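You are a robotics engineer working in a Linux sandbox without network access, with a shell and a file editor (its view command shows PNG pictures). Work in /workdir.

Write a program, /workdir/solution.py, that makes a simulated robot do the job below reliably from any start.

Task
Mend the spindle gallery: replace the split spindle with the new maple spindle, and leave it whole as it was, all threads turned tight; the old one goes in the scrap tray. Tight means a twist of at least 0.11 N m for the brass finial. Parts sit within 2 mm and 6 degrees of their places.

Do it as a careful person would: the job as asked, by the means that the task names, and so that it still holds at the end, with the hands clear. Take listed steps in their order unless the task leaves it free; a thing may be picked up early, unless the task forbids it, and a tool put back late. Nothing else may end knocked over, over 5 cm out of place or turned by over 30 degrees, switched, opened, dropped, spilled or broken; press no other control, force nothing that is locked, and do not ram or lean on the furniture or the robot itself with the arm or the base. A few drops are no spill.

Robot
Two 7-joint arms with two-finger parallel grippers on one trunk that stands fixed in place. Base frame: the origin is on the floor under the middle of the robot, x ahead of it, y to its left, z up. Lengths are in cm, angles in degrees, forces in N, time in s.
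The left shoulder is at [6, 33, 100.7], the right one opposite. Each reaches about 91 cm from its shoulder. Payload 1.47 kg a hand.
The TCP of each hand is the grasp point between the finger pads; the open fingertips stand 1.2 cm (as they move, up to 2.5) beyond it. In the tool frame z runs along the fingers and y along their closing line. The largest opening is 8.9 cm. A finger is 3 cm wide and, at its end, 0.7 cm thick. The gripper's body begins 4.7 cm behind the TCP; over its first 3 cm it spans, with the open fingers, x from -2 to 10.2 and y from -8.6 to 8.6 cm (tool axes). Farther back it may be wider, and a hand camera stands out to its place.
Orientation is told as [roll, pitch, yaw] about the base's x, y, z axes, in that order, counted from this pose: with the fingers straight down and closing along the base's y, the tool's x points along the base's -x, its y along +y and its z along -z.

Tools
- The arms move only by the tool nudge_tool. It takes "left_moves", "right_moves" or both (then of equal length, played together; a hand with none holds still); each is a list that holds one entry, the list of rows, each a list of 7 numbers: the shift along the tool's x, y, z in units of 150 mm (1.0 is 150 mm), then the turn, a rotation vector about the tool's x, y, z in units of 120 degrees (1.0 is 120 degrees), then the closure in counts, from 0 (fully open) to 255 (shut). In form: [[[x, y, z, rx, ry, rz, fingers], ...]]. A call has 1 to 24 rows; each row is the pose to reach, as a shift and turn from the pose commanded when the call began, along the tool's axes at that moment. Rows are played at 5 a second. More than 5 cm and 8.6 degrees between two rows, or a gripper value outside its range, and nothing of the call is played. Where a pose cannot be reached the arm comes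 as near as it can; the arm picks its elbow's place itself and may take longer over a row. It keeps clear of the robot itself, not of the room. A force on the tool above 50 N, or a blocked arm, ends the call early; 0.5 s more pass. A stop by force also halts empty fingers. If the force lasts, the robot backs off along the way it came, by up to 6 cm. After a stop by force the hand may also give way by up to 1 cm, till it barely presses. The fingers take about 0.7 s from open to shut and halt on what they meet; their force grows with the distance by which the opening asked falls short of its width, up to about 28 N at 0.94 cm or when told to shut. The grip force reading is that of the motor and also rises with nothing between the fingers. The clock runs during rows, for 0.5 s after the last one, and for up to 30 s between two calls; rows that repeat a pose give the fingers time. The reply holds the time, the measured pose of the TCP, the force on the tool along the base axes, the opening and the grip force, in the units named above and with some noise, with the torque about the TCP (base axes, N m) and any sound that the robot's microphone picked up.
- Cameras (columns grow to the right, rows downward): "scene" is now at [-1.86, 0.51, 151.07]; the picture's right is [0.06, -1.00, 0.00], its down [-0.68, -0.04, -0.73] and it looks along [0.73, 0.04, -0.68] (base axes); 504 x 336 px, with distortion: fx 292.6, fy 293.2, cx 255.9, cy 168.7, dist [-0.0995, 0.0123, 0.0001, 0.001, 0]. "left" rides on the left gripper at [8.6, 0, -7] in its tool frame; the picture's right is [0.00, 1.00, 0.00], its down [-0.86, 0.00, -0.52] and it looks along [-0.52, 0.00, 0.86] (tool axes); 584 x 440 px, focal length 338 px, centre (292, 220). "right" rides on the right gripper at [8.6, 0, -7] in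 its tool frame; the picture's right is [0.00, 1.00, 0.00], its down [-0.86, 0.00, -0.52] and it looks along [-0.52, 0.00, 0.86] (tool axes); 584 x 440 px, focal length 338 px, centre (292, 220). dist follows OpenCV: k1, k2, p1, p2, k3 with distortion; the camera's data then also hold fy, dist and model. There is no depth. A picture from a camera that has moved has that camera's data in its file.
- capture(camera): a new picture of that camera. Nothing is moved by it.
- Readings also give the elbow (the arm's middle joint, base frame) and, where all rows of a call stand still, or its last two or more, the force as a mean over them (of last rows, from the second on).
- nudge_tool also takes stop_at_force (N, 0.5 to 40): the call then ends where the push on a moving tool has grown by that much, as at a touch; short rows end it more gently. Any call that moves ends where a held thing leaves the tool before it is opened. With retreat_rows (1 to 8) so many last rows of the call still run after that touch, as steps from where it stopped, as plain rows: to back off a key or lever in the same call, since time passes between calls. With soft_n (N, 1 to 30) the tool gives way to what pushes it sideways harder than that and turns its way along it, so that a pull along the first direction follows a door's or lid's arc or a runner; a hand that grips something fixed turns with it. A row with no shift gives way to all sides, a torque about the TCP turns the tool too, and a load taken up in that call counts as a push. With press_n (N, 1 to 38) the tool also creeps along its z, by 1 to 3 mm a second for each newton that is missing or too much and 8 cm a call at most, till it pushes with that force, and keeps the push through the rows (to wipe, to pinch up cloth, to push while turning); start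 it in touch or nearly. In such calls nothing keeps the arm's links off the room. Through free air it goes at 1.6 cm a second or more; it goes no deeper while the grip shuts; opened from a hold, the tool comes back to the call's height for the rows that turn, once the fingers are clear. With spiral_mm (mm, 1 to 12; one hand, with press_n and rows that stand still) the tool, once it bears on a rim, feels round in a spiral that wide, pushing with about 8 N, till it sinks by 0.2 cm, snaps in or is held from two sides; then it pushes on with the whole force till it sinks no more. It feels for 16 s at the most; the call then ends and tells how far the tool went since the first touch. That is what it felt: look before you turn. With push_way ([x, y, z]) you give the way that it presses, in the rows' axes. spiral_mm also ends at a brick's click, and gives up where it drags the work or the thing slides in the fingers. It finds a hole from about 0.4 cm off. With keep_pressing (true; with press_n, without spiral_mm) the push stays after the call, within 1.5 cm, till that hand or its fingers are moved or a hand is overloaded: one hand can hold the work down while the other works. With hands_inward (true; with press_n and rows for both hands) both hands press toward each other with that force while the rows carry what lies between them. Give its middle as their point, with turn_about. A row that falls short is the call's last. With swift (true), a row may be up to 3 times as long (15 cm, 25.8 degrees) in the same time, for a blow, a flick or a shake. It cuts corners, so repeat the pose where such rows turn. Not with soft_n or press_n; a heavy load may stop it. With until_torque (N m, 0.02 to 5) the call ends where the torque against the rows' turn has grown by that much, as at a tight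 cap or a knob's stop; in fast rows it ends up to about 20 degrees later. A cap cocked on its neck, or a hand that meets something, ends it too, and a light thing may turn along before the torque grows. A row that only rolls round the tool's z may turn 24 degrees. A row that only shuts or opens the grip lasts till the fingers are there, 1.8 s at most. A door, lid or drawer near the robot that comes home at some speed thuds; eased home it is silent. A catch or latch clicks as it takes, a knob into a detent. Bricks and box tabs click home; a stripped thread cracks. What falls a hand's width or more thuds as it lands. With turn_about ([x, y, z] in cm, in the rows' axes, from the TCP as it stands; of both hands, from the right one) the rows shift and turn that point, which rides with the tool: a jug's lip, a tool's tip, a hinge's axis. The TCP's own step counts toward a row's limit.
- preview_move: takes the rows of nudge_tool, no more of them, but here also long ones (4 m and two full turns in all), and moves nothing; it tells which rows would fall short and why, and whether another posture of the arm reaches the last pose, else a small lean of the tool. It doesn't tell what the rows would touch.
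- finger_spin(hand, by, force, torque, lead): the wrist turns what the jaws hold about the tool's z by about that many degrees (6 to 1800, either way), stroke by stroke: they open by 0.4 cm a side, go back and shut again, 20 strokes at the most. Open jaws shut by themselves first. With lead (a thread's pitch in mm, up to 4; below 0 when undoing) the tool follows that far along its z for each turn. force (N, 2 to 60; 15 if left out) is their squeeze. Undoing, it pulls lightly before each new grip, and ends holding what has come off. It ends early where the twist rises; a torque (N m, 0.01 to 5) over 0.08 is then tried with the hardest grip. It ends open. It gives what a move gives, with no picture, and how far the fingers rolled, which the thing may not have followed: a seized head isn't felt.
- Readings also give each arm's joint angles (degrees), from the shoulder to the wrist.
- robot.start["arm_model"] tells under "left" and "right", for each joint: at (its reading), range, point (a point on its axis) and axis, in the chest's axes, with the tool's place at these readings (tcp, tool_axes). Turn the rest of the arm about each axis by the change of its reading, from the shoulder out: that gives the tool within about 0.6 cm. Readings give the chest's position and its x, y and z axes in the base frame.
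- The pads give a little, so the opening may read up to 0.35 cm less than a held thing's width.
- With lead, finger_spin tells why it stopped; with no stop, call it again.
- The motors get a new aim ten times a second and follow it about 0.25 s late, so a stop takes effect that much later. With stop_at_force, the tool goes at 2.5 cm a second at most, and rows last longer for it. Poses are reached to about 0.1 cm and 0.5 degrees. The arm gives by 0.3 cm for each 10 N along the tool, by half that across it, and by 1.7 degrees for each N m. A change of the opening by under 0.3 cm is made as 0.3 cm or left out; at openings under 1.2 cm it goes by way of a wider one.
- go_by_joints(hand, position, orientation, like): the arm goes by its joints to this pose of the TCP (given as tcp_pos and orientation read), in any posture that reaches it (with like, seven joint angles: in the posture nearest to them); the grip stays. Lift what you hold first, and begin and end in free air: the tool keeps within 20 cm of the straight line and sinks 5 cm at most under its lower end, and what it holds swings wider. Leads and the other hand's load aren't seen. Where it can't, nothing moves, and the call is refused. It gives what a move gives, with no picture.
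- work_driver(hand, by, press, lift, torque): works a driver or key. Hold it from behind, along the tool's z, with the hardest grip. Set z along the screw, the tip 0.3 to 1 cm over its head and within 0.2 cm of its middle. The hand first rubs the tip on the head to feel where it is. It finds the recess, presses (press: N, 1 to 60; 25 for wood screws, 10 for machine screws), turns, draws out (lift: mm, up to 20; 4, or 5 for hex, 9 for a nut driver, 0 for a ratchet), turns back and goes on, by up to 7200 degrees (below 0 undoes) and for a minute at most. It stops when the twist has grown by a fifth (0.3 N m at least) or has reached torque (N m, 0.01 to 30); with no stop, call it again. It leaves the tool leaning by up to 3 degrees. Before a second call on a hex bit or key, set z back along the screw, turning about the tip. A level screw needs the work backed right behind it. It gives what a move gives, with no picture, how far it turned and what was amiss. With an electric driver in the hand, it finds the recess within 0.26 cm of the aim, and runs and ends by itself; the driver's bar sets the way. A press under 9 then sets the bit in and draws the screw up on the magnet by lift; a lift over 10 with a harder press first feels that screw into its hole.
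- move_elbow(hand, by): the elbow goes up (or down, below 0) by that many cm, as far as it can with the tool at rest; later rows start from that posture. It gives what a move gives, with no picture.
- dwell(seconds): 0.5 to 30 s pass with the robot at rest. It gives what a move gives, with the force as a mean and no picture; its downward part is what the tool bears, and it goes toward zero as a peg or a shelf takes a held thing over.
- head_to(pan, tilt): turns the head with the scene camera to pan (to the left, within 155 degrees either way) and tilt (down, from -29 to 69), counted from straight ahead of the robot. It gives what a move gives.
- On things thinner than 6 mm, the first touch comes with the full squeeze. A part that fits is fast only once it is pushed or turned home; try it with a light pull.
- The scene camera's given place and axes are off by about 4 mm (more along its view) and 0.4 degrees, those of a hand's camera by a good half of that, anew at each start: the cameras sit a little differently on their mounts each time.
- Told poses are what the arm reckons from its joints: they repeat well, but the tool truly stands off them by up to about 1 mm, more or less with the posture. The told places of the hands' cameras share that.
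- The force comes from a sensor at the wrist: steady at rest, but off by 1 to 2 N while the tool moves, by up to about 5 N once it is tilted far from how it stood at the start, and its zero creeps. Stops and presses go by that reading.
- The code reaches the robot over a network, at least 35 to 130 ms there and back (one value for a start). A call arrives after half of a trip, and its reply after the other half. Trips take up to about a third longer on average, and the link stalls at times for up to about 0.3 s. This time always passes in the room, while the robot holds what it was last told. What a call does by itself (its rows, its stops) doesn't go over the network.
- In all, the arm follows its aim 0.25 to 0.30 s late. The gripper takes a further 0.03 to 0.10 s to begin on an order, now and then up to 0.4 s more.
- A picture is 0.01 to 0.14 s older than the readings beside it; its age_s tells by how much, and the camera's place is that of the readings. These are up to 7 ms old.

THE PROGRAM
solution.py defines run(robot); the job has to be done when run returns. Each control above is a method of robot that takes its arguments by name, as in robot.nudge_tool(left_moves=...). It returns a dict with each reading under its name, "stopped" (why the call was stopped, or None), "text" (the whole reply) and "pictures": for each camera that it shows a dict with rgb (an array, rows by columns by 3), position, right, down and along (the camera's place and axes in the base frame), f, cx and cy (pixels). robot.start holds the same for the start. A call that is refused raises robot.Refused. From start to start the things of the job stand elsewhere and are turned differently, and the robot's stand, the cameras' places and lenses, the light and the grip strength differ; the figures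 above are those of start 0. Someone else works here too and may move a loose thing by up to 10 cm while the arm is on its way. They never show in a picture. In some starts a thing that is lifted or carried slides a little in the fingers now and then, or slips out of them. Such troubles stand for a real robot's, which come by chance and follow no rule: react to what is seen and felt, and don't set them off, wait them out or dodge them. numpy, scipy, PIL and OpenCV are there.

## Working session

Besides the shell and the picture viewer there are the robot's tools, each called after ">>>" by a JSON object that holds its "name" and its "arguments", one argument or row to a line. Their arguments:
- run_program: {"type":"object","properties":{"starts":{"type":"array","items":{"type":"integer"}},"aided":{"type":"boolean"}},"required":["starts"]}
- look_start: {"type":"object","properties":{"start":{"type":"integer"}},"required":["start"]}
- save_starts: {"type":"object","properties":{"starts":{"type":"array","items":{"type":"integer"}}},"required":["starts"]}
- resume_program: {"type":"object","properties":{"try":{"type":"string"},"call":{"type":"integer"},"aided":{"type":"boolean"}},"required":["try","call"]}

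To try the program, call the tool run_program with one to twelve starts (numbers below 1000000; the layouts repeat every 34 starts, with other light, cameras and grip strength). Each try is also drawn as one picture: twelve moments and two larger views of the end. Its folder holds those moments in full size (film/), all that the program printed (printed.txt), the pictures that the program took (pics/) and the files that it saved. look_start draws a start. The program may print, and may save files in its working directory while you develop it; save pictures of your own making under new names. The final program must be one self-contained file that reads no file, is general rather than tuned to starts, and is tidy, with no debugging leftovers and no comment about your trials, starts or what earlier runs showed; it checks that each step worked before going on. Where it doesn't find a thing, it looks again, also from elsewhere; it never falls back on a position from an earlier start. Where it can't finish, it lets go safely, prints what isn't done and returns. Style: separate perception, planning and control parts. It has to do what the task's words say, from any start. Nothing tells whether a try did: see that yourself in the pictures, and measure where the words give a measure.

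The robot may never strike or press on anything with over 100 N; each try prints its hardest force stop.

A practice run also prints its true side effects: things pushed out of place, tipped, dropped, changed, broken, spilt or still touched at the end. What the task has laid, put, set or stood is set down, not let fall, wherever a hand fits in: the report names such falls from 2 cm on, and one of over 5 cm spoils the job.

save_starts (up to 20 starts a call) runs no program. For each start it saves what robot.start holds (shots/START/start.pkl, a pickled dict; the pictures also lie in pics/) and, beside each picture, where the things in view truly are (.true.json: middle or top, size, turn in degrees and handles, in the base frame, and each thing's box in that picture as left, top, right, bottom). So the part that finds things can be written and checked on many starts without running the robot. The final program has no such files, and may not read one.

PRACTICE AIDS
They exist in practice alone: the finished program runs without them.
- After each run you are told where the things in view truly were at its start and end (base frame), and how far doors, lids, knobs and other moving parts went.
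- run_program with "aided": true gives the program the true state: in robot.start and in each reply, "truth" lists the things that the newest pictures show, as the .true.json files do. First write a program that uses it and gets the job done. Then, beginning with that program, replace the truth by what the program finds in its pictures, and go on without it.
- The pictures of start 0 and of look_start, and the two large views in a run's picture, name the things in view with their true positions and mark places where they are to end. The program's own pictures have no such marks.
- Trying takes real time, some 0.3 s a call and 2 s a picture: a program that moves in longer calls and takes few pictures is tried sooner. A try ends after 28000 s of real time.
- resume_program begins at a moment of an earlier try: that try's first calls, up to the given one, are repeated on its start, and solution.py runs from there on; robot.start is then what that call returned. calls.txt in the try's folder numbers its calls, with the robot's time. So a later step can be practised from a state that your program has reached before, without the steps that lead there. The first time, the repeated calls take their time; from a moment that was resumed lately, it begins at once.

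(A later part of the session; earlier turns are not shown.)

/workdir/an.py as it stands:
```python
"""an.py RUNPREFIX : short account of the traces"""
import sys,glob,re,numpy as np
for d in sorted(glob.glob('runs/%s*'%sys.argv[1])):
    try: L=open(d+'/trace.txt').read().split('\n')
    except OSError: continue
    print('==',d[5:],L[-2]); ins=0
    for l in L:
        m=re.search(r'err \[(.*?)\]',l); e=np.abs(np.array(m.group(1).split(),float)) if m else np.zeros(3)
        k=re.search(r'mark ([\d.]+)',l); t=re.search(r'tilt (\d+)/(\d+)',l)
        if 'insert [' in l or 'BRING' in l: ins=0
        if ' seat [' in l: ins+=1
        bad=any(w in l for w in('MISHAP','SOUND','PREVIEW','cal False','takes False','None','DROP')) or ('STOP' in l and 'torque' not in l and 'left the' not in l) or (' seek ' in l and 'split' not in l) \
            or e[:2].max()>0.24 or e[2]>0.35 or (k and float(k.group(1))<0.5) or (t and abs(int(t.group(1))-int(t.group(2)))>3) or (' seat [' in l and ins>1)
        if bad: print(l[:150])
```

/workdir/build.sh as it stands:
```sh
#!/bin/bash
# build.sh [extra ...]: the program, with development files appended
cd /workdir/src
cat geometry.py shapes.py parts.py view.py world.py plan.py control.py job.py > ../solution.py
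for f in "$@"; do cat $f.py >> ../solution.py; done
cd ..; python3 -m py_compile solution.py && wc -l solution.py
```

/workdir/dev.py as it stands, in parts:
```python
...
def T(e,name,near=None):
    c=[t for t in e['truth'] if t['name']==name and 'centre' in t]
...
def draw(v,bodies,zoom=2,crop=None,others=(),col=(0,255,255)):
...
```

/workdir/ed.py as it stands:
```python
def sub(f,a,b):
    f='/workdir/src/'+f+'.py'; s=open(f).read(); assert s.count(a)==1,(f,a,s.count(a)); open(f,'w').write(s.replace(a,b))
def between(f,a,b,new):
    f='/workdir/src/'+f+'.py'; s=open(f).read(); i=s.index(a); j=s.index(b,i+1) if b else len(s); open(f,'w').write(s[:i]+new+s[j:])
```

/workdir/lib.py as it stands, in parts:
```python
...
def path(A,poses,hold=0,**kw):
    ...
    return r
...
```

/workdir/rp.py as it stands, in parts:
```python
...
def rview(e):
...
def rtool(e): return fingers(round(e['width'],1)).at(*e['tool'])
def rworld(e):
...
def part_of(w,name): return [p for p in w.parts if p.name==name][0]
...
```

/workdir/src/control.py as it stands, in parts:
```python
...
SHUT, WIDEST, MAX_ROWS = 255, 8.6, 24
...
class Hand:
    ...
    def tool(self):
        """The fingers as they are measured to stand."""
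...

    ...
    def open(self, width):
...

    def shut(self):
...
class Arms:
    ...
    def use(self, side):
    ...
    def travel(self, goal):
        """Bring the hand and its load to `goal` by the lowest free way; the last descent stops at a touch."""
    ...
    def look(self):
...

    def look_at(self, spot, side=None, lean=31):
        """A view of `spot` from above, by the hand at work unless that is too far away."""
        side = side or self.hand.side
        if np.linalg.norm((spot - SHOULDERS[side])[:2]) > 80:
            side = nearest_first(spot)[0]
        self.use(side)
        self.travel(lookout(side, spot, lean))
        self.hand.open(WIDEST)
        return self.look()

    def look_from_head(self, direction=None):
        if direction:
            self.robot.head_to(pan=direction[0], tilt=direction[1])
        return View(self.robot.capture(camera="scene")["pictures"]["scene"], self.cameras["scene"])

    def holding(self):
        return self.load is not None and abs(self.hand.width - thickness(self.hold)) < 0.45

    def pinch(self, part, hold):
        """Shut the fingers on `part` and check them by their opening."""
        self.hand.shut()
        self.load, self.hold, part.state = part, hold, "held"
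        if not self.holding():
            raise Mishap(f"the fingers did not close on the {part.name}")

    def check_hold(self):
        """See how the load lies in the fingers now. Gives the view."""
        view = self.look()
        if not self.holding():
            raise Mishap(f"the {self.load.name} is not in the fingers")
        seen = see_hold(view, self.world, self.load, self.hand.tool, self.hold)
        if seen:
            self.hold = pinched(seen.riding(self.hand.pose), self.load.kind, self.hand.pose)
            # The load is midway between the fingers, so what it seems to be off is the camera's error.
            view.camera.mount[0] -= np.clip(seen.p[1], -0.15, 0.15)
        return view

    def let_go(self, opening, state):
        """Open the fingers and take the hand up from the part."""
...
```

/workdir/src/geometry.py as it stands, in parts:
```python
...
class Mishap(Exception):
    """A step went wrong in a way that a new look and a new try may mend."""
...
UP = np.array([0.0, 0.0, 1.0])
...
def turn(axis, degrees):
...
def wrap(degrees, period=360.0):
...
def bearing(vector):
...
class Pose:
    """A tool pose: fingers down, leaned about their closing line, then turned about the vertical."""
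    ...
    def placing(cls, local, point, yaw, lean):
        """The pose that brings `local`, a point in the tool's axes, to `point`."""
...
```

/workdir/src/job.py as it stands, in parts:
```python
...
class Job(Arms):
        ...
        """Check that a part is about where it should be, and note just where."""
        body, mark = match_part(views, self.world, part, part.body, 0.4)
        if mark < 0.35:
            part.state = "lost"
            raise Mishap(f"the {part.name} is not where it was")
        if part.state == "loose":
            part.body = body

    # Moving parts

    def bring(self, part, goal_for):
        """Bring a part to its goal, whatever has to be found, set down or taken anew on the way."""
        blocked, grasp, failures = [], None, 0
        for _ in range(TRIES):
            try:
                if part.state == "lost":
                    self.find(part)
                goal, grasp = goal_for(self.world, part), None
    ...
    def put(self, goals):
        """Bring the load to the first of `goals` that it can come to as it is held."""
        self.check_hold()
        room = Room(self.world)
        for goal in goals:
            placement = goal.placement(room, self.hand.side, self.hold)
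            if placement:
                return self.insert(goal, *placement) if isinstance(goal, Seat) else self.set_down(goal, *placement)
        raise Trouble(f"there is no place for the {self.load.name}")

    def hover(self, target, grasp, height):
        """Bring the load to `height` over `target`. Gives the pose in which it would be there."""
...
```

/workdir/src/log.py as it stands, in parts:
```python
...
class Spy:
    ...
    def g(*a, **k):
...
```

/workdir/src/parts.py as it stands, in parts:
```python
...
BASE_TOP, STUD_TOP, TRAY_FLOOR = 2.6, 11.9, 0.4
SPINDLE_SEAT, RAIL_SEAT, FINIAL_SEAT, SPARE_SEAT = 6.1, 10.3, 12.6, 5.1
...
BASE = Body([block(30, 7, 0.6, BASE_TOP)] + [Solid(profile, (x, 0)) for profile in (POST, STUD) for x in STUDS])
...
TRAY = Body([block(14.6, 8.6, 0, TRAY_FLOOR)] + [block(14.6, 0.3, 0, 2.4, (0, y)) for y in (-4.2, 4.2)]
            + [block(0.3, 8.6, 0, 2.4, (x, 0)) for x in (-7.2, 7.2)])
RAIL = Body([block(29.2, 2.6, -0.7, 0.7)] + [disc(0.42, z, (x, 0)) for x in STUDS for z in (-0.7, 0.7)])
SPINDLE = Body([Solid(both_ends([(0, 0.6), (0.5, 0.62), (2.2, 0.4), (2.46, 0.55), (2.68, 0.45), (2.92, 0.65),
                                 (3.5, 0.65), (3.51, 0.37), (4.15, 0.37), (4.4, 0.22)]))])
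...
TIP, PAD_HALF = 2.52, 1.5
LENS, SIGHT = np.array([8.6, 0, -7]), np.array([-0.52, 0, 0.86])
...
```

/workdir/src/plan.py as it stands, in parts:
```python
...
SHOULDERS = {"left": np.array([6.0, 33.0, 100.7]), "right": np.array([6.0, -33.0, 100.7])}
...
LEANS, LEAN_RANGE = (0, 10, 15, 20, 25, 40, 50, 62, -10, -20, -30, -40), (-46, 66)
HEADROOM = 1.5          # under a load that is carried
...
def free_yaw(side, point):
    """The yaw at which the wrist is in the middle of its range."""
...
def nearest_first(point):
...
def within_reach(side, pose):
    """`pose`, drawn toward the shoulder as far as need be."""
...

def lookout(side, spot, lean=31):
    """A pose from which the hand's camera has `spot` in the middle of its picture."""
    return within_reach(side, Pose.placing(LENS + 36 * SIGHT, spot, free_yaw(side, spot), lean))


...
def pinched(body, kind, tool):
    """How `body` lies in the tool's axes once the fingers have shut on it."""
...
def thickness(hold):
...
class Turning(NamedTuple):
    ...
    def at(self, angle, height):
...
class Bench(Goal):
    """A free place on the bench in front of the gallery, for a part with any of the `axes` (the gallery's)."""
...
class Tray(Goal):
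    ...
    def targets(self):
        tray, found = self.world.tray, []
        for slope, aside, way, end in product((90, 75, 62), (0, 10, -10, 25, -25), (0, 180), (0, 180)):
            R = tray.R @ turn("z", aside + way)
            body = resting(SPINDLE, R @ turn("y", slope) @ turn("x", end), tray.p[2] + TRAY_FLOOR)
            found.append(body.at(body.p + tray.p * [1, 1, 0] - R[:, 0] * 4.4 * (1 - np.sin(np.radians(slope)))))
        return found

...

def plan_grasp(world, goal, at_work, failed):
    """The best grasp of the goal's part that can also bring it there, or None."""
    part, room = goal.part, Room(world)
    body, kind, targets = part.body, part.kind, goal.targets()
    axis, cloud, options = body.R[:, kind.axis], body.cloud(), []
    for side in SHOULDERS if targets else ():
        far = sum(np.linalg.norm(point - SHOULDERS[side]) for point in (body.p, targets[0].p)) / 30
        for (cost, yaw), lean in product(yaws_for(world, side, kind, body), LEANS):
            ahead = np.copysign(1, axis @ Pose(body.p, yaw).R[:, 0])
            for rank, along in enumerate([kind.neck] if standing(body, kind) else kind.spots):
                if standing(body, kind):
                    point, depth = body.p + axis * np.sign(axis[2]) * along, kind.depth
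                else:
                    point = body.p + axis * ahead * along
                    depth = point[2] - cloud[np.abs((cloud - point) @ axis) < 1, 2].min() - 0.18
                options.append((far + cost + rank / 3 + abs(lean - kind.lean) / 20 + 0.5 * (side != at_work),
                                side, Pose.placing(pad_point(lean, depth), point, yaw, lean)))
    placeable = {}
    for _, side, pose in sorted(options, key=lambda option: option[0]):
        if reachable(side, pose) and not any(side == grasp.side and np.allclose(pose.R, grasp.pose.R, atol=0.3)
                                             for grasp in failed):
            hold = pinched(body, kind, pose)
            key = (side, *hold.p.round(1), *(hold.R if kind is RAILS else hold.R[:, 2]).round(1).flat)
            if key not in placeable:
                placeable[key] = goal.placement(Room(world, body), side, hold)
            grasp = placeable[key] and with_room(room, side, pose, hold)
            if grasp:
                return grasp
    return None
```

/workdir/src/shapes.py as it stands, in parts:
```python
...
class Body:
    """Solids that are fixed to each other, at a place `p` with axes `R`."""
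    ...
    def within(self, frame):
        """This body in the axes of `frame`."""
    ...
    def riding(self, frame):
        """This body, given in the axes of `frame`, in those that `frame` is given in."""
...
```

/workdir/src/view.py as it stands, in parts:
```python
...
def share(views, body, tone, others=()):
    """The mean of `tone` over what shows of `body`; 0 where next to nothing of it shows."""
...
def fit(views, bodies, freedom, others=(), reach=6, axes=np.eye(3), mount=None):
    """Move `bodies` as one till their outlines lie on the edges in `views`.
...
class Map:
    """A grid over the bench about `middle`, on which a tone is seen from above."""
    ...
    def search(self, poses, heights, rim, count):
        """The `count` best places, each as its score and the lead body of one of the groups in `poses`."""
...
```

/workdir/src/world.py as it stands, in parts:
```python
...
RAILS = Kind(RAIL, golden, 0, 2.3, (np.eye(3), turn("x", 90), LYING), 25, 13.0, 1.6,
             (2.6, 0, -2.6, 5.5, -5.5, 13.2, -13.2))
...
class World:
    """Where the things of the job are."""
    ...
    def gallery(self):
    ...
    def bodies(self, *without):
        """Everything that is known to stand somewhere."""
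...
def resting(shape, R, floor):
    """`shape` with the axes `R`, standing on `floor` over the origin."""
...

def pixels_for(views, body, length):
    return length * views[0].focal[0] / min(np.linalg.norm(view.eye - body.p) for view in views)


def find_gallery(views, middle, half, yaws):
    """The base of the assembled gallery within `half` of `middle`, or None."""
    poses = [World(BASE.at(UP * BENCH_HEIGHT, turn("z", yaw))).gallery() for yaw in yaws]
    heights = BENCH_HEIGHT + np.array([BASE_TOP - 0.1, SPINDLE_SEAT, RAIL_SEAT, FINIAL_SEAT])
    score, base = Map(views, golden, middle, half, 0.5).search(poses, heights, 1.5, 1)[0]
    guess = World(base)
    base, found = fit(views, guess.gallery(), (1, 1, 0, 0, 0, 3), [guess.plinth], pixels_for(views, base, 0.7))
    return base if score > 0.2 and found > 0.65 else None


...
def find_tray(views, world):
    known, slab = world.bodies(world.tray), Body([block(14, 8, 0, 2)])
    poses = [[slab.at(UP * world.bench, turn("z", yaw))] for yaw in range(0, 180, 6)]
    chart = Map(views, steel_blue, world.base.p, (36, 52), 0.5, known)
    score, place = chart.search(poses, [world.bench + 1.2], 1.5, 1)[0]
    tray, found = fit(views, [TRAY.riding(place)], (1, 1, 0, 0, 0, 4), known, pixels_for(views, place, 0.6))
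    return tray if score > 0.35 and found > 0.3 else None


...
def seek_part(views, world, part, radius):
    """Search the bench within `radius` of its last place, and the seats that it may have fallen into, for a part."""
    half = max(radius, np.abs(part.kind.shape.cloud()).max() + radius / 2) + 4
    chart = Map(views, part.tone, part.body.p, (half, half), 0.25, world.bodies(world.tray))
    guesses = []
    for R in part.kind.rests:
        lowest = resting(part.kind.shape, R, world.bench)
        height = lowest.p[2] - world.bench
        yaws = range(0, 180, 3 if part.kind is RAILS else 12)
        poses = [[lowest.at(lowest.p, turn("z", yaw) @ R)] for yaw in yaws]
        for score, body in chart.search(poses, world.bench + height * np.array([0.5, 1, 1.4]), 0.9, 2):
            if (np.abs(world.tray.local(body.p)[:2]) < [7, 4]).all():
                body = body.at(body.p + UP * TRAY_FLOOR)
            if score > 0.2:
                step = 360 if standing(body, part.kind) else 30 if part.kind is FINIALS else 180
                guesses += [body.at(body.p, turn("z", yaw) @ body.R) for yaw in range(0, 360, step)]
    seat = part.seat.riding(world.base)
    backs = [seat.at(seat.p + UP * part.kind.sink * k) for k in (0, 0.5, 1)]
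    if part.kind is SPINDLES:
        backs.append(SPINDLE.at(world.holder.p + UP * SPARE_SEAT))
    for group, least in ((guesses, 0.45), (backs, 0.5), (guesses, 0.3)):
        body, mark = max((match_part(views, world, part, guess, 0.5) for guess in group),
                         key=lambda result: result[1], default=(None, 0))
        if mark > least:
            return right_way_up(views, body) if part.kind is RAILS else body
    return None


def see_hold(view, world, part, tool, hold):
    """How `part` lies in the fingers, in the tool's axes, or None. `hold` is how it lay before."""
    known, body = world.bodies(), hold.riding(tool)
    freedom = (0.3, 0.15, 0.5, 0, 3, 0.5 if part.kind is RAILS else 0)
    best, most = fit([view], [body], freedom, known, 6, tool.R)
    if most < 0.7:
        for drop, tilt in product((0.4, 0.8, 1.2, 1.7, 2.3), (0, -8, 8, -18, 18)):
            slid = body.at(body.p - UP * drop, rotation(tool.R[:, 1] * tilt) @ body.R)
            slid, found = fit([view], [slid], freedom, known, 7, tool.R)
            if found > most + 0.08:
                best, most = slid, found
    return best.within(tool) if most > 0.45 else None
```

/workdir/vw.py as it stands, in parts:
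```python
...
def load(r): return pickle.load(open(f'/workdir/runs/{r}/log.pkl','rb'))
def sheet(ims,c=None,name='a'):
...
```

>>> {"name": "run_program", "arguments": {
  "starts": [107,103],
  "aided": true
}}

```text
start 107: the program ran to its end; ended at 1198 s after 828 calls; force stops 0; side effects: none; picture: runs/032_start107/film.png
truly, at the start (base frame, cm): maple spindle middle [70.0, 24.5, 86.1], turned -90.0 degrees; new maple spindle middle [67.0, 39.5, 85.1], turned -90.0 degrees; maple spindle middle [70.0, 16.0, 86.1], turned -90.0 degrees; maple spindle middle [70.0, 11.7, 86.1], turned -90.0 degrees; maple spindle middle [70.0, 7.5, 86.1], turned -90.0 degrees; gallery rail middle [70.0, 16.0, 90.3], turned -90.0 degrees; brass finial middle [70.0, 28.8, 92.7], turned -90.0 degrees; brass finial middle [70.0, 3.2, 92.7], turned -90.0 degrees; split spindle middle [70.0, 20.2, 86.1], turned -90.0 degrees; scrap tray top [67.0, -8.5, 80.4], turned -90.0 degrees
truly, at the end (base frame, cm): maple spindle middle [70.1, 24.5, 86.1], turned -89.0 degrees; new maple spindle middle [70.0, 20.2, 86.1], turned -90.0 degrees; maple spindle middle [70.1, 16.0, 86.1], turned -89.0 degrees; maple spindle middle [70.0, 11.7, 86.1], turned -90.0 degrees; maple spindle middle [70.0, 7.5, 86.1], turned -90.0 degrees; gallery rail middle [70.0, 15.9, 90.3], turned -90.0 degrees; brass finial middle [70.0, 28.8, 92.7], turned -104.0 degrees; brass finial middle [70.0, 3.2, 92.7], turned -120.0 degrees; split spindle middle [67.1, -8.9, 81.1], turned 88.0 degrees; scrap tray top [67.0, -8.5, 80.4], turned -90.0 degrees
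The gallery is mended, its finials are tight and the split spindle lies in the tray.

start 103: the program ran to its end; ended at 419 s after 308 calls; force stops 0; side effects: none; picture: runs/032_start103/film.png
truly, at the start (base frame, cm): maple spindle middle [65.0, 4.5, 86.1], turned -90.0 degrees; new maple spindle middle [62.0, 19.5, 85.1], turned -90.0 degrees; maple spindle middle [65.0, -4.0, 86.1], turned -90.0 degrees; maple spindle middle [65.0, -8.3, 86.1], turned -90.0 degrees; maple spindle middle [65.0, -12.5, 86.1], turned -90.0 degrees; gallery rail middle [65.0, -4.0, 90.3], turned -90.0 degrees; brass finial middle [65.0, 8.8, 92.7], turned -90.0 degrees; brass finial middle [65.0, -16.8, 92.7], turned -90.0 degrees; split spindle middle [65.0, 0.2, 86.1], turned -90.0 degrees; scrap tray top [62.0, -28.5, 80.4], turned -90.0 degrees; gallery base middle [65.0, -4.0, 86.3], turned -90.0 degrees; scrap tray middle [62.0, -28.5, 81.2], turned -90.0 degrees
truly, at the end (base frame, cm): maple spindle middle [64.9, 4.6, 86.1], turned -90.0 degrees; new maple spindle middle [62.0, 19.5, 85.1], turned -90.0 degrees; maple spindle middle [64.9, -3.9, 86.1], turned -90.0 degrees; maple spindle middle [64.9, -8.1, 86.1], turned -90.0 degrees; maple spindle middle [64.9, -12.4, 86.1], turned -90.0 degrees; gallery rail middle [53.4, 2.2, 80.7], turned -90.0 degrees; brass finial middle [53.4, 21.9, 81.7], turned -104.0 degrees; brass finial middle [53.5, -18.1, 81.7], turned 45.0 degrees; split spindle middle [64.1, -28.2, 81.1], turned 92.0 degrees; scrap tray top [62.1, -28.1, 80.4], turned -91.0 degrees; scrap tray middle [62.1, -28.1, 81.2], turned -91.0 degrees; lid middle [80.5, -30.5, 99.3], turned -110.0 degrees; end rail middle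 [60.5, 78.5, 87.4], turned 90.0 degrees
With the split spindle: it has turned in the fingers. Trying again.
Stopped: there is no place for the split spindle. Not done: lay the split spindle in the tray; set in the new spindle; put the rail back; screw both finials on tight; check the whole.
```

```bash
cd /workdir && grep -h "unscrewed" runs/032*/trace.txt | cut -c1-220; grep -A40 "BRING split" runs/032_start103/trace.txt | cut -c1-150; python3 an.py 032_start107; grep -A9 "BRING split" runs/029_start103/trace.txt | cut -c1-150
```

```text
  89  144   unscrewed 93.79/93.77/92.9 93.99/94.00/93.1 94.19/94.22/93.3
 172  272   unscrewed 93.79/93.80/92.9 93.99/93.97/93.1 94.19/94.19/93.3
 153  279   unscrewed 94.10/94.15/92.8 94.18/94.29/92.9 94.25/94.26/92.9 94.33/94.38/93.0 94.40/94.43/93.1 94.48/94.45/93.2 94.55/94.49/93.2 94.63/94.57/93.3
 233  397   unscrewed 93.91/93.91/92.9 94.11/94.14/93.1 94.31/94.34/93.3
 242  344 BRING split spindle Tray seated
 242  344 grasp split spindle Tray ('right', '[64.71  0.4  88.66] y90 l0.0', np.float64(3.3))
 250  358   pic 21 bring/take/approach/aim
 260  369   pic 22 scrap/bring/put/check_hold
 260  369   hold split spindle [-0.05 -0.08  0.11] err [ 0.11  0.1  -0.29] tilt 0/0
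 260  369 set_down [ 62.4  -28.52  82.51] [ 59.87 -28.52  83.79] y180 l62.3
 266  379   pic 23 bring/put/set_down/check_hold
 266  379   hold split spindle [-0.27  0.01  0.39] err [-1.2  -0.01  0.33] tilt 47/60
 266  379 MISHAP split spindle it has turned in the fingers [ 59.87 -28.52  85.79] y180 l62.3 1.25
 273  385   pic 24 scrap/bring/put/check_hold
 273  385   hold split spindle [-0.05  0.02  0.08] err [-1.17 -0.02  0.17] tilt 47/60
 280  390   pic 25 stand_down/put/check_hold
 280  390   hold split spindle [-0.05  0.01  0.03] err [-1.21 -0.01  0.18] tilt 47/60
 303  410   let go [ 62.73 -28.52  81.05] lost
 308  419 cpu 13
== 032_start107  828 1198 cpu 18
 283  449   hold rail [ 0.05 -0.18  0.18] err [ 0.22 -0.3  -0.21] tilt 0/0
 280  392 BRING split spindle Tray seated
 280  392 grasp split spindle Tray ('right', '[64.78  0.54 88.61] y90 l0.0', np.float64(3.3))
 288  406   pic 26 bring/take/approach/aim
 300  418   pic 27 scrap/bring/put/check_hold
 300  418   hold split spindle [-0.08  0.01  0.04] err [-0.02  0.18 -0.2 ] tilt 0/0
 300  418 set_down [ 62.4  -28.54  82.56] [ 60.08 -28.55  83.87] y180 l62.4
 306  428   pic 28 bring/put/set_down/check_hold
 306  428   hold split spindle [ 0.01 -0.1  -0.01] err [ 0.12  0.12 -0.22] tilt 62/62
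 323  442   let go [ 62.39 -28.54  82.42] lost
 330  451   pic 29 scrap/bring/find/look_at
--
1229 1465 BRING split spindle Tray loose
1232 1472 cpu 28
```

```bash
cd /workdir && cat > t1.py <<'E'
from rp import *
ims=[]
for run,i in (('032_start103',22),('032_start103',23),('029_start103',28)):
    L=load(run); e=L[i]; v=rview(e); t=rtool(e); b=SPINDLE.at(*e['hold']).riding(t); w=rworld(e)
    b1,f=fit([v],[b],(0.3,0.15,0.5,0,3,0),w.bodies(),6,t.R); print(f,b1.p-b.p)
    ims.append(draw(v,[],1.5,(150,120,430,440))); ims.append(draw(v,[b1],1.5,(150,120,430,440)))
sheet(ims[::2]+ims[1::2])
E
python3 t1.py
```

```text
0.7301286625614984 [ 0.08  0.05 -0.11]
0.3180925024437865 [ 0.06 -0.1  -0.02]
0.705181512144157 [-0.    0.1   0.01]
```

View /workdir/pics/a.png

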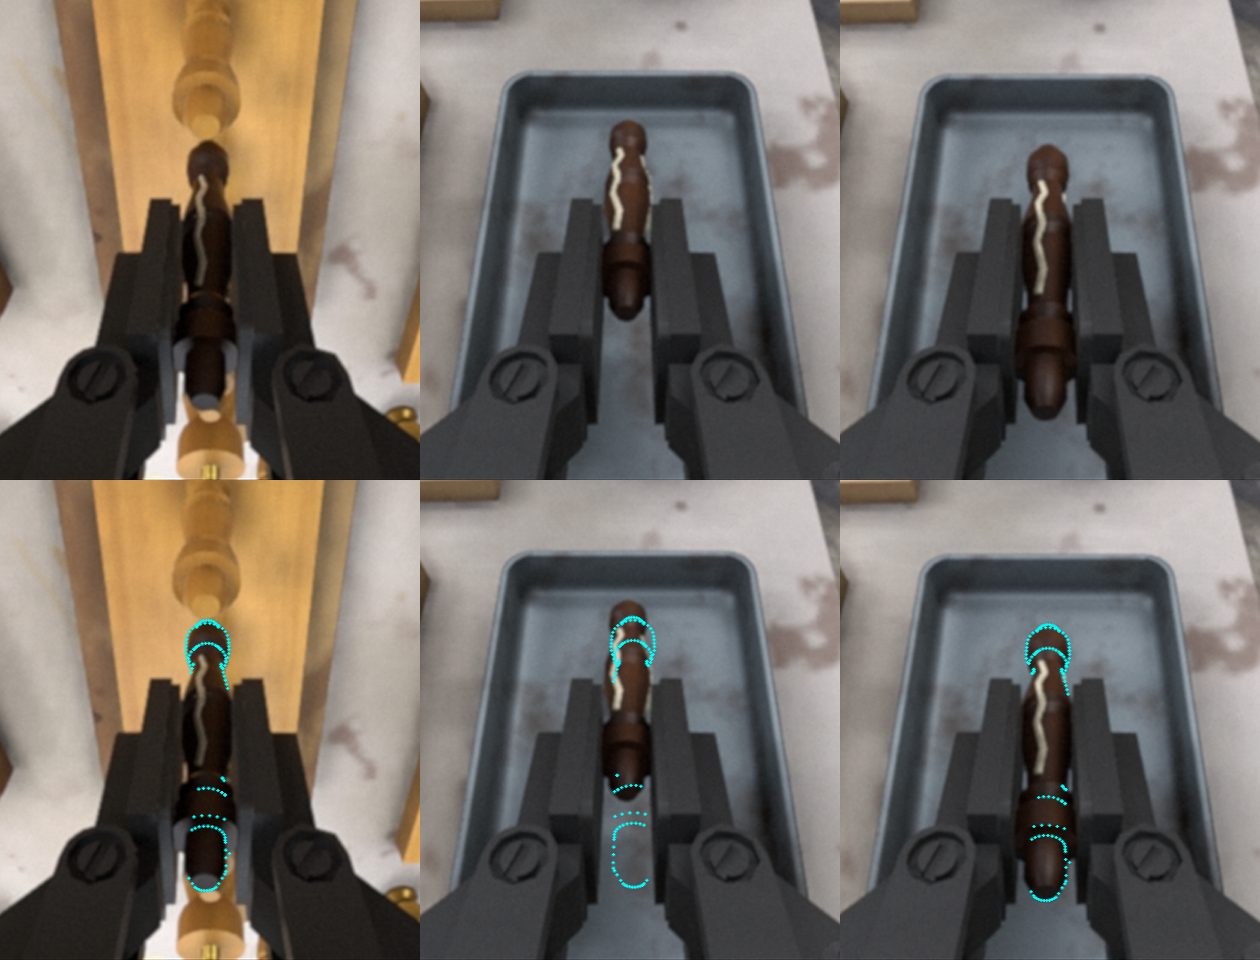

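```bash
cd /workdir && grep -h "hold \|seat " runs/032_start107/trace.txt | grep -v pic | cut -c1-120; cat > t1.py <<'E'
from rp import *
L=load('032_start107'); ims=[]
for i,e in enumerate(L):
    if e['load']=='rail':
        v=rview(e); t=rtool(e); b=RAIL.at(*e['hold']).riding(t); w=rworld(e)
        b1,f=fit([v],[b],(0.3,0.15,0.5,0,3,0.5),w.bodies(),6,t.R); print(i,e['n'],f,b1.within(t).p-b.within(t).p,e['mount'][0],T(e,'gallery rail')['centre'],b.p)
        ims.append(draw(v,[b1],1.5,(170,0,410,440)))
sheet(ims,c=4)
E
python3 t1.py
```

```text
 154  279   hold right finial [ 0.04  0.06 -0.19] err [ 0.21 -0.07  0.08] tilt 0/0
 158  288   hold right finial [-0.19  0.03  0.11] err [ 0.02 -0.05  0.03] tilt 0/0
 234  397   hold left finial [-0.11 -0.03 -0.  ] err [ 0.04 -0.18 -0.04] tilt 1/0
 238  406   hold left finial [0.05 0.03 0.28] err [ 0.07 -0.05 -0.05] tilt 0/1
 283  449   hold rail [ 0.05 -0.18  0.18] err [ 0.22 -0.3  -0.21] tilt 0/0
 287  457   hold rail [ 0.   -0.06 -0.04] err [ 0.09 -0.24 -0.2 ] tilt 0/1
 323  492   hold split spindle [0.01 0.2  0.12] err [ 0.21 -0.14 -0.07] tilt 0/0
 329  502   hold split spindle [ 0.1   0.03 -0.03] err [ 0.21 -0.06  0.03] tilt 62/62
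 372  546   hold new spindle [0.04 0.03 0.02] err [ 0.12 -0.08 -0.03] tilt 0/0
 376  550   hold new spindle [ 0.01  0.   -0.02] err [ 0.03 -0.07 -0.06] tilt 0/0
 380  553   seat [70.1  15.77 79.96] 89.99
 453  632   hold rail [ 0.04 -0.16 -0.03] err [ 0.19 -0.2  -0.06] tilt 0/0
 457  637   hold rail [-0.02  0.   -0.05] err [ 0.03 -0.24  0.03] tilt 0/0
 457  637   seat [70.15 15.7  79.96] 90.00
 545  726   hold left finial [0.06 0.12 0.07] err [ 0.18 -0.1  -0.06] tilt 1/0
 549  731   hold left finial [-0.07 -0.01  0.01] err [ 0.08 -0.11 -0.04] tilt 0/1
 549  731   seat [70.13 15.71 79.96] 89.93
 663  905   hold right finial [ 0.03  0.02 -0.06] err [ 0.01 -0.04  0.04] tilt 1/0
 667  911   hold right finial [0.14 0.04 0.02] err [ 0.12 -0.05  0.08] tilt 0/1
 667  911   seat [70.09 15.9  79.96] 89.63
18 283 0.7093387594506689 [ 0.05 -0.18  0.18] -0.20011755820176114 [70.2, 15.9, 94.2] [70.23 15.71 94.13]
19 287 0.8981761879671749 [ 0.   -0.06 -0.04] -0.05011755820176114 [58.5, 22.1, 82.9] [58.54 21.84 82.67]
35 453 0.874475223159617 [ 0.04 -0.16 -0.03] -0.19851317067377403 [58.8, 22.0, 84.5] [58.83 21.82 84.4 ]
36 457 0.6694242172299308 [-0.02  0.   -0.05] -0.04851317067377403 [70.1, 16.1, 94.1] [70.13 15.82 94.09]
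```

View /workdir/pics/a.png

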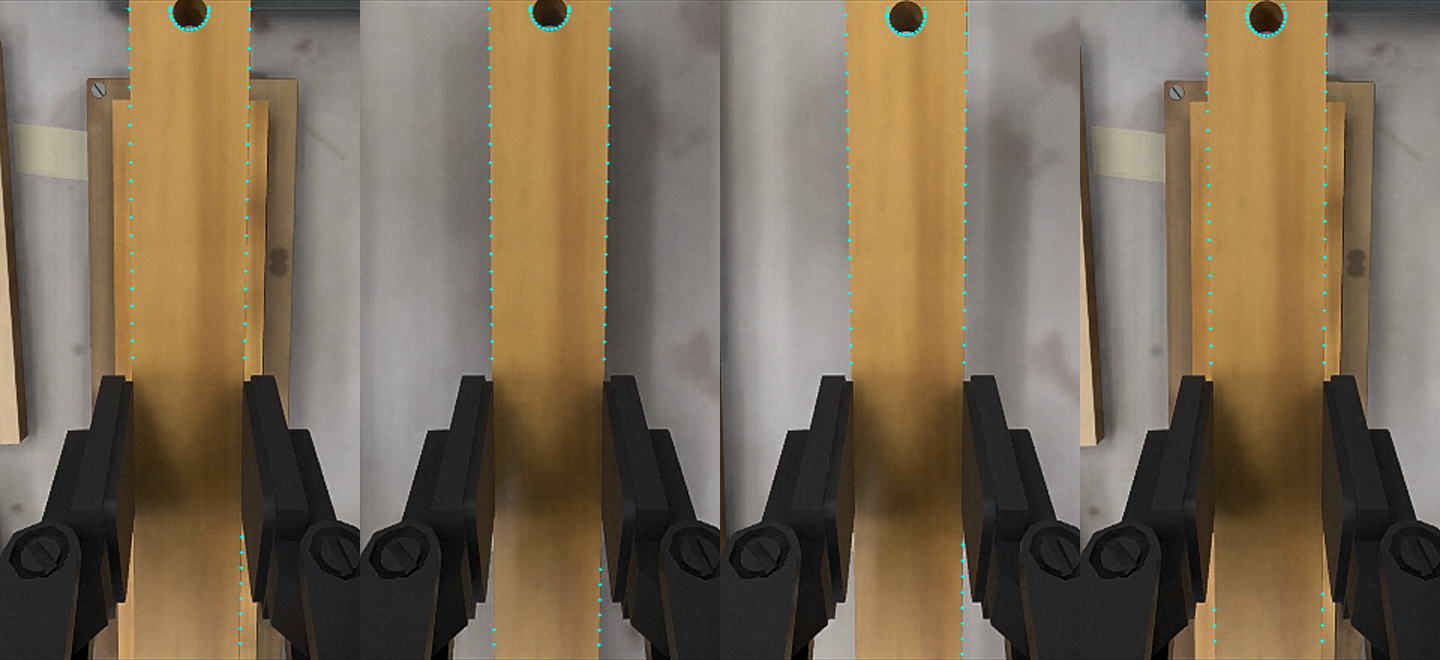

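```bash
cd /workdir && cat > t_slide.py <<'E'
from rp import *
import glob,os
NM={'rail': 'gallery rail', 'left finial': 'brass finial', 'right finial': 'brass finial', 'new spindle': 'new maple spindle'}
for pre in sys.argv[1:]:
  for d in sorted(glob.glob('runs/%s*'%pre)):
    if not os.path.exists(d+'/log.pkl'): continue
    for i,e in enumerate(load(d[5:])):
        if not e.get('load') or not e.get('hold'): continue
        t=rtool(e); b=Body([],*e['hold']).riding(t); tt=T(e,NM.get(e['load'],e['load']),b.p)
        if not tt: continue
        dlt=(np.array(tt['centre'])-b.p-(0.13*b.R[:,2] if 'finial' in e['load'] else 0))@t.R
        if np.linalg.norm(dlt)>0.45: print(d[5:],i,e['load'],'slide in tool',dlt,'down in tool',-UP@t.R,'tilt %.0f->%s'%(np.degrees(np.arccos(min(1,b.R[2,2]))),tt['tilt']))
E
python3 t_slide.py 026 027 028 029 032
```

```text
032_start103 23 split spindle slide in tool [-0.01  0.    1.6 ] down in tool [-0.89 -0.    0.46] tilt 62->60
032_start103 24 split spindle slide in tool [ 0.34 -0.01  1.2 ] down in tool [-0.89 -0.    0.46] tilt 47->60
032_start103 25 split spindle slide in tool [0.35 0.   1.19] down in tool [-0.89 -0.    0.46] tilt 47->60
```

```bash
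cd /workdir && cat > e1.py <<'E'
from ed import *
between('world','def see_hold(','', '''def see_hold(view, world, part, tool, hold):
    """How `part` lies in the fingers, in the tool's axes, or None. `hold` is how it lay before."""
    known, pads = world.bodies(), np.array([0, 0, TIP - 1.2])
    freedom = (0.3, 0.15, 0.5, 0, 3, 0.5 if part.kind is RAILS else 0)
    best, most = fit([view], [hold.riding(tool)], freedom, known, 6, tool.R)
    if most < 0.7:
        for way, slide, tilt in product((0, -30, 30, -60), (0.4, 0.8, 1.2, 1.7, 2.3), (0, -10, 10, -22, 22)):
            R = turn("y", tilt)
            slid = hold.at(pads + R @ (hold.p - pads) + turn("y", way) @ UP * slide, R @ hold.R)
            slid, found = fit([view], [slid.riding(tool)], freedom, known, 7, tool.R)
            if found - abs(tilt) / 300 > max(most + 0.08, 0.5):
                best, most = slid, found
    return best.within(tool) if most > 0.45 else None
''')
sub('control','''            self.hold = pinched(seen.riding(self.hand.pose), self.load.kind, self.hand.pose)
            # The load is midway between the fingers, so what it seems to be off is the camera's error.
            view.camera.mount[0] -= np.clip(seen.p[1], -0.15, 0.15)
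''','''            self.hold = pinched(seen.riding(self.hand.pose), self.load.kind, self.hand.pose).at(seen.p)
''')
between('control','    def holding(self)','    def check_hold','''    def holding(self):
        return self.load is not None and self.hand.width > 0.3

    def pinch(self, part, hold):
        """Shut the fingers on `part` and check them by their opening."""
        self.hand.shut()
        self.load, self.hold, part.state = part, hold, "held"
        if abs(self.hand.width - thickness(hold)) > 0.45:
            self.let_go(max(self.hand.width, thickness(hold)) + 1.0, "lost")
            raise Mishap(f"the fingers did not close on the {part.name}")

''')
sub('plan','product((90, 75, 62), (0, 10','product((90, 75, 62, 52, 40), (0, 10')
sub('plan','''def plan_grasp(''','''def last_resorts(world, part, hold):
    """The bench for a part that is held too awkwardly for anything else, in the ways from which it falls least."""
    axes = sorted((Pose(np.zeros(3), 0, lean).R @ hold.R for lean in LEANS),
                  key=lambda R: resting(part.kind.shape, R, 0).p[2])
    return [Bench(world, part, [R, turn("z", 180) @ R]) for R in axes]


def plan_grasp(''')
sub('job','''        for goal in goals:
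            placement''','''        for goal in goals + last_resorts(self.world, self.load, self.hold):
            placement''')
E
python3 e1.py && ./build.sh log && cat > t1.py <<'E'
from rp import *
import glob
NM={'rail': 'gallery rail', 'left finial': 'brass finial', 'right finial': 'brass finial', 'new spindle': 'new maple spindle'}
n=0; t0=time.time()
for d in sorted(glob.glob('runs/029*')+glob.glob('runs/032*')):
    L=load(d[5:])
    for i,e in enumerate(L):
        if not e['load']: continue
        v=rview(e); w=rworld(e); t=rtool(e); p=part_of(w,e['load']); h=p.kind.shape.at(*e['hold']); n+=1
        s=see_hold(v,w,p,t,h); tt=T(e,NM.get(e['load'],e['load']),h.riding(t).p)
        if s is None or np.linalg.norm(s.p-h.p)>0.33: print(d[5:],i,p.name,s and s.p-h.p,s and s.riding(t).p-tt['centre'])
        if p.name=='split spindle' and 'set_down' in e['tag']:
            tr=find_tray([v],w); print('   tray',tr and (tr.p-w.tray.p,bearing(tr.R[:,0])),end='')
print(n,time.time()-t0)
E
python3 t1.py
```

```text
1735 solution.py
029_start1 11 right finial [0.18 0.01 0.39] [ 0.04 -0.1  -0.23]
   tray None   tray None   tray None   tray None   tray None   tray None029_start107 10 right finial [ 0.24  0.07 -0.45] [ 0.11 -0.08  0.02]
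   tray None   tray None   tray None032_start103 23 split spindle [-0.08 -0.06  1.82] [ 0.16  0.06 -0.16]
   tray None032_start103 24 split spindle [ 0.24 -0.06  1.41] [ 0.15  0.05 -0.19]
032_start103 25 split spindle [ 0.32 -0.07  1.28] [ 0.07  0.07 -0.07]
   tray None197 83.92031860351562
```

```bash
cd /workdir && cat > t1.py <<'E'
from rp import *
import glob
for d in sorted(glob.glob('runs/029*')+glob.glob('runs/032*')):
    L=load(d[5:])
    for i,e in enumerate(L):
        if e['load']=='split spindle' and 'set_down' in e['tag']:
            v=rview(e); w=rworld(e); t=rtool(e); b=SPINDLE.at(*e['hold']).riding(t); out=[]
            for sh in ((0,0,0),(2,0,0),(0,2,0),(4,4,0)):
                tr=w.tray.at(w.tray.p+sh)
                x,f=fit([v],[tr],(0.4,0.4,0,0,0,2),[b],8); out.append('%.2f/%.2f'%(f,share([v],tr,steel_blue,[b])))
            print(d[5:],out,w.tray.p)
E
python3 t1.py
```

```text
029_start1 ['0.57/0.97', '0.35/0.90', '0.22/0.43', '0.15/0.14'] [ 61.94 -28.71  79.95]
029_start102 ['0.56/0.95', '0.34/0.90', '0.27/0.43', '0.18/0.13'] [ 66.84 -13.54  79.9 ]
029_start103 ['0.52/0.96', '0.32/0.91', '0.23/0.42', '0.13/0.12'] [ 61.88 -28.54  79.89]
029_start104 ['0.35/0.86', '0.19/0.82', '0.47/0.99', '0.20/0.13'] [ 51.81 -14.62  79.92]
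029_start105 ['0.55/0.96', '0.36/0.87', '0.25/0.42', '0.12/0.12'] [ 61.83 -23.6   79.88]
029_start106 ['0.62/0.93', '0.41/0.94', '0.29/0.41', '0.12/0.13'] [ 61.8  -13.57  79.94]
029_start108 ['0.56/0.96', '0.35/0.92', '0.30/0.42', '0.18/0.14'] [ 56.88 -18.66  79.88]
029_start109 ['0.59/0.98', '0.36/0.94', '0.23/0.43', '0.16/0.13'] [ 56.79 -23.59  79.92]
029_start110 ['0.38/0.94', '0.19/0.84', '0.21/0.52', '0.22/0.13'] [ 61.93 -18.57  79.95]
032_start103 ['0.51/0.93', '0.32/0.93', '0.27/0.38', '0.12/0.09'] [ 61.88 -28.52  79.83]
032_start107 ['0.57/0.96', '0.33/0.93', '0.28/0.42', '0.17/0.15'] [66.9  -8.67 79.93]
```

```bash
cd /workdir && cat > t1.py <<'E'
from rp import *
import glob
for d in sorted(glob.glob('runs/029*')):
    L=load(d[5:]); G=np.array(T(L[0],'gallery rail')['centre'])*[1,1,0]+UP*80; out=[]
    for i,e in enumerate(L[:14]):
        if e['tag'].endswith('study/look_at'):
            e['mount']=e['mount']*0; v=rview(e)
            poses = [World(BASE.at(UP * 80, turn("z", yaw))).gallery() for yaw in range(86,95,2)]
            heights = 80 + np.array([BASE_TOP - 0.1, SPINDLE_SEAT, RAIL_SEAT, FINIAL_SEAT])
            s,b=Map([v],golden,rworld(e).base.p,(20,25),0.5).search(poses,heights,1.5,1)[0]; g=World(b)
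            b2,f=fit([v],g.gallery(),(1,1,0,0,0,3),[g.plinth],pixels_for([v],b,0.7))
            out.append('%.2f %s %.2f %s'%(s,(b.p-G)[:2],f,(b2.p-G)[:2]))
    print(d[9:],' | '.join(out))
E
python3 t1.py
```

```text
start1 0.37 [0.26 0.77] 0.81 [0.33 0.32] | 0.39 [ 0.19 -0.01] 0.83 [ 0.07 -0.08]
start102 0.37 [0.   0.47] 0.86 [-0.18  0.11] | 0.31 [-0.12  0.04] 0.77 [-0.24  0.  ]
start103 0.36 [-0.35  0.5 ] 0.84 [-0.24 -0.05] | 0.36 [0.33 0.09] 0.77 [0.02 0.29]
start104 0.40 [-0.31  0.57] 0.71 [-0.25  0.36] | 0.28 [ 0.09 -0.02] 0.86 [-0.02  0.11]
start105 0.42 [-0.11  0.1 ] 0.86 [-0.32  0.18] | 0.36 [-0.13 -0.11] 0.73 [ 0.05 -0.13]
start106 0.40 [-0.4   0.85] 0.69 [-0.29  0.62] | 0.31 [ 0.1  -0.09] 0.83 [0.03 0.  ]
start107 0.38 [0.2  0.28] 0.86 [ 0.23 -0.34] | 0.30 [ 0.07 -0.14] 0.85 [ 0.18 -0.19]
start108 0.41 [0.23 0.05] 0.81 [ 0.05 -0.23] | 0.30 [-0.51 -0.1 ] 0.55 [-0.08 -0.16]
start109 0.33 [-0.24  0.25] 0.63 [0.09 0.08] | 0.42 [0.26 0.25] 0.72 [0.07 0.34] | 0.36 [ 0.43 -0.08] 0.85 [ 0.27 -0.02]
start110 0.39 [0.08 0.77] 0.69 [0.14 0.53] | 0.33 [ 0.5  -0.28] 0.70 [ 0.28 -0.24]
```

```bash
cd /workdir && cat > e1.py <<'E'
from ed import *
sub('world','score > 0.2 and found > 0.65','score > 0.2 and found > 0.5')
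sub('world','''    tray, found = fit(views, [TRAY.riding(place)], (1, 1, 0, 0, 0, 4), known, pixels_for(views, place, 0.6))
''','''    guesses = [TRAY.at((x, y, 0)).riding(place) for x, y in product((-0.7, 0, 0.7), repeat=2)]
    tray, found = max((fit(views, [guess], (1, 1, 0, 0, 0, 4), known, pixels_for(views, place, 0.5))
                       for guess in guesses), key=mark_of)
''')
sub('world','''                         key=lambda result: result[1], default=(None, 0))''','''                         key=mark_of, default=(None, 0))''')
sub('world','''def pixels_for(''','''def mark_of(result):
    return result[1]


def pixels_for(''')
between('control','    def look_at(self','    def look_from_head','''    def look_at(self, spot, side=None):
        """A view of `spot` from above, by the hand at work unless that is empty and too far away."""
        side = side or self.hand.side
        if not self.load and np.linalg.norm((spot - SHOULDERS[side])[:2]) > 80:
            side = nearest_first(spot)[0]
        self.use(side)
        self.travel(lookout(side, spot))
        if not self.load:
            self.hand.open(WIDEST)
        return self.look()

''')
sub('plan','''def lookout(side, spot, lean=31):
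    """A pose from which the hand's camera has `spot` in the middle of its picture."""
    return within_reach(side, Pose.placing(LENS + 36 * SIGHT, spot, free_yaw(side, spot), lean))''',
'''def lookout(side, spot):
    """A pose from which the hand's camera looks straight down on `spot`."""
    return within_reach(side, Pose.placing(LENS + 36 * SIGHT, spot, free_yaw(side, spot), -bearing(SIGHT[::-2])))''')
sub('job','''        self.check_hold()
        self.hover(target, grasp, HEADROOM)
''','''        view = self.check_hold()
        if isinstance(goal, Tray):
            self.sight_tray(view)
        self.hover(target, grasp, HEADROOM)
''')
sub('job','''    # Moving parts
''','''    def sight_tray(self, view):
        """Look for the tray anew if it does not show under the load."""
        world, before = self.world, self.world.tray
        if share([view], before, steel_blue, [self.hold.riding(self.hand.tool)]) < 0.7:
            world.tray = find_tray([self.look_at(before.p)], world) or before
            if np.linalg.norm(world.tray.p - before.p) > 1:
                raise Mishap("the tray has been moved")

    # Moving parts
''')
E
python3 e1.py && ./build.sh log && cat > t1.py <<'E'
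from rp import *
import glob
print(lookout('left',np.array([60,10,80.])).lean)
for d in sorted(glob.glob('runs/029*')):
    L=load(d[5:]); G=np.array(T(L[0],'gallery rail')['centre'])*[1,1,0]+UP*80; out=[]
    k=[i for i,e in enumerate(L) if 'study' in e['tag']]; w=rworld(L[k[-1]+1]); vs=[]
    for i in k:
        L[i]['mount']=[e for e in L[k[-1]+1:] if e['cam']==L[i]['cam']][0]['mount'] if '107' not in d else L[i]['mount']; vs.append(rview(L[i]))
    t=time.time(); tr=find_tray(vs,w); print(d[9:],tr.p-G-[-3,-24.5,0],'%.1f %.1fs'%(wrap(bearing(tr.R[:,0]),180),time.time()-t))
E
python3 t1.py
```

```text
1752 solution.py
31.159304508344384
start1 [-0.07 -0.22 -0.05] -0.0 2.2s
start102 [-0.16  0.2  -0.1 ] 0.1 2.2s
start103 [-0.12 -0.04 -0.11] 0.1 2.2s
start104 [-0.19 -0.1  -0.08] 0.2 2.2s
start105 [-0.23 -0.1  -0.12] 0.1 2.2s
start106 [-0.2  -0.07 -0.06] -0.1 2.2s
start107 [-0.05 -0.08 -0.09] -0.2 2.0s
start108 [-0.12 -0.16 -0.12] -0.1 2.3s
start109 [-0.24  0.06 -0.08] 0.1 2.8s
start110 [-0.07 -0.07 -0.05] -0.2 2.2s
```

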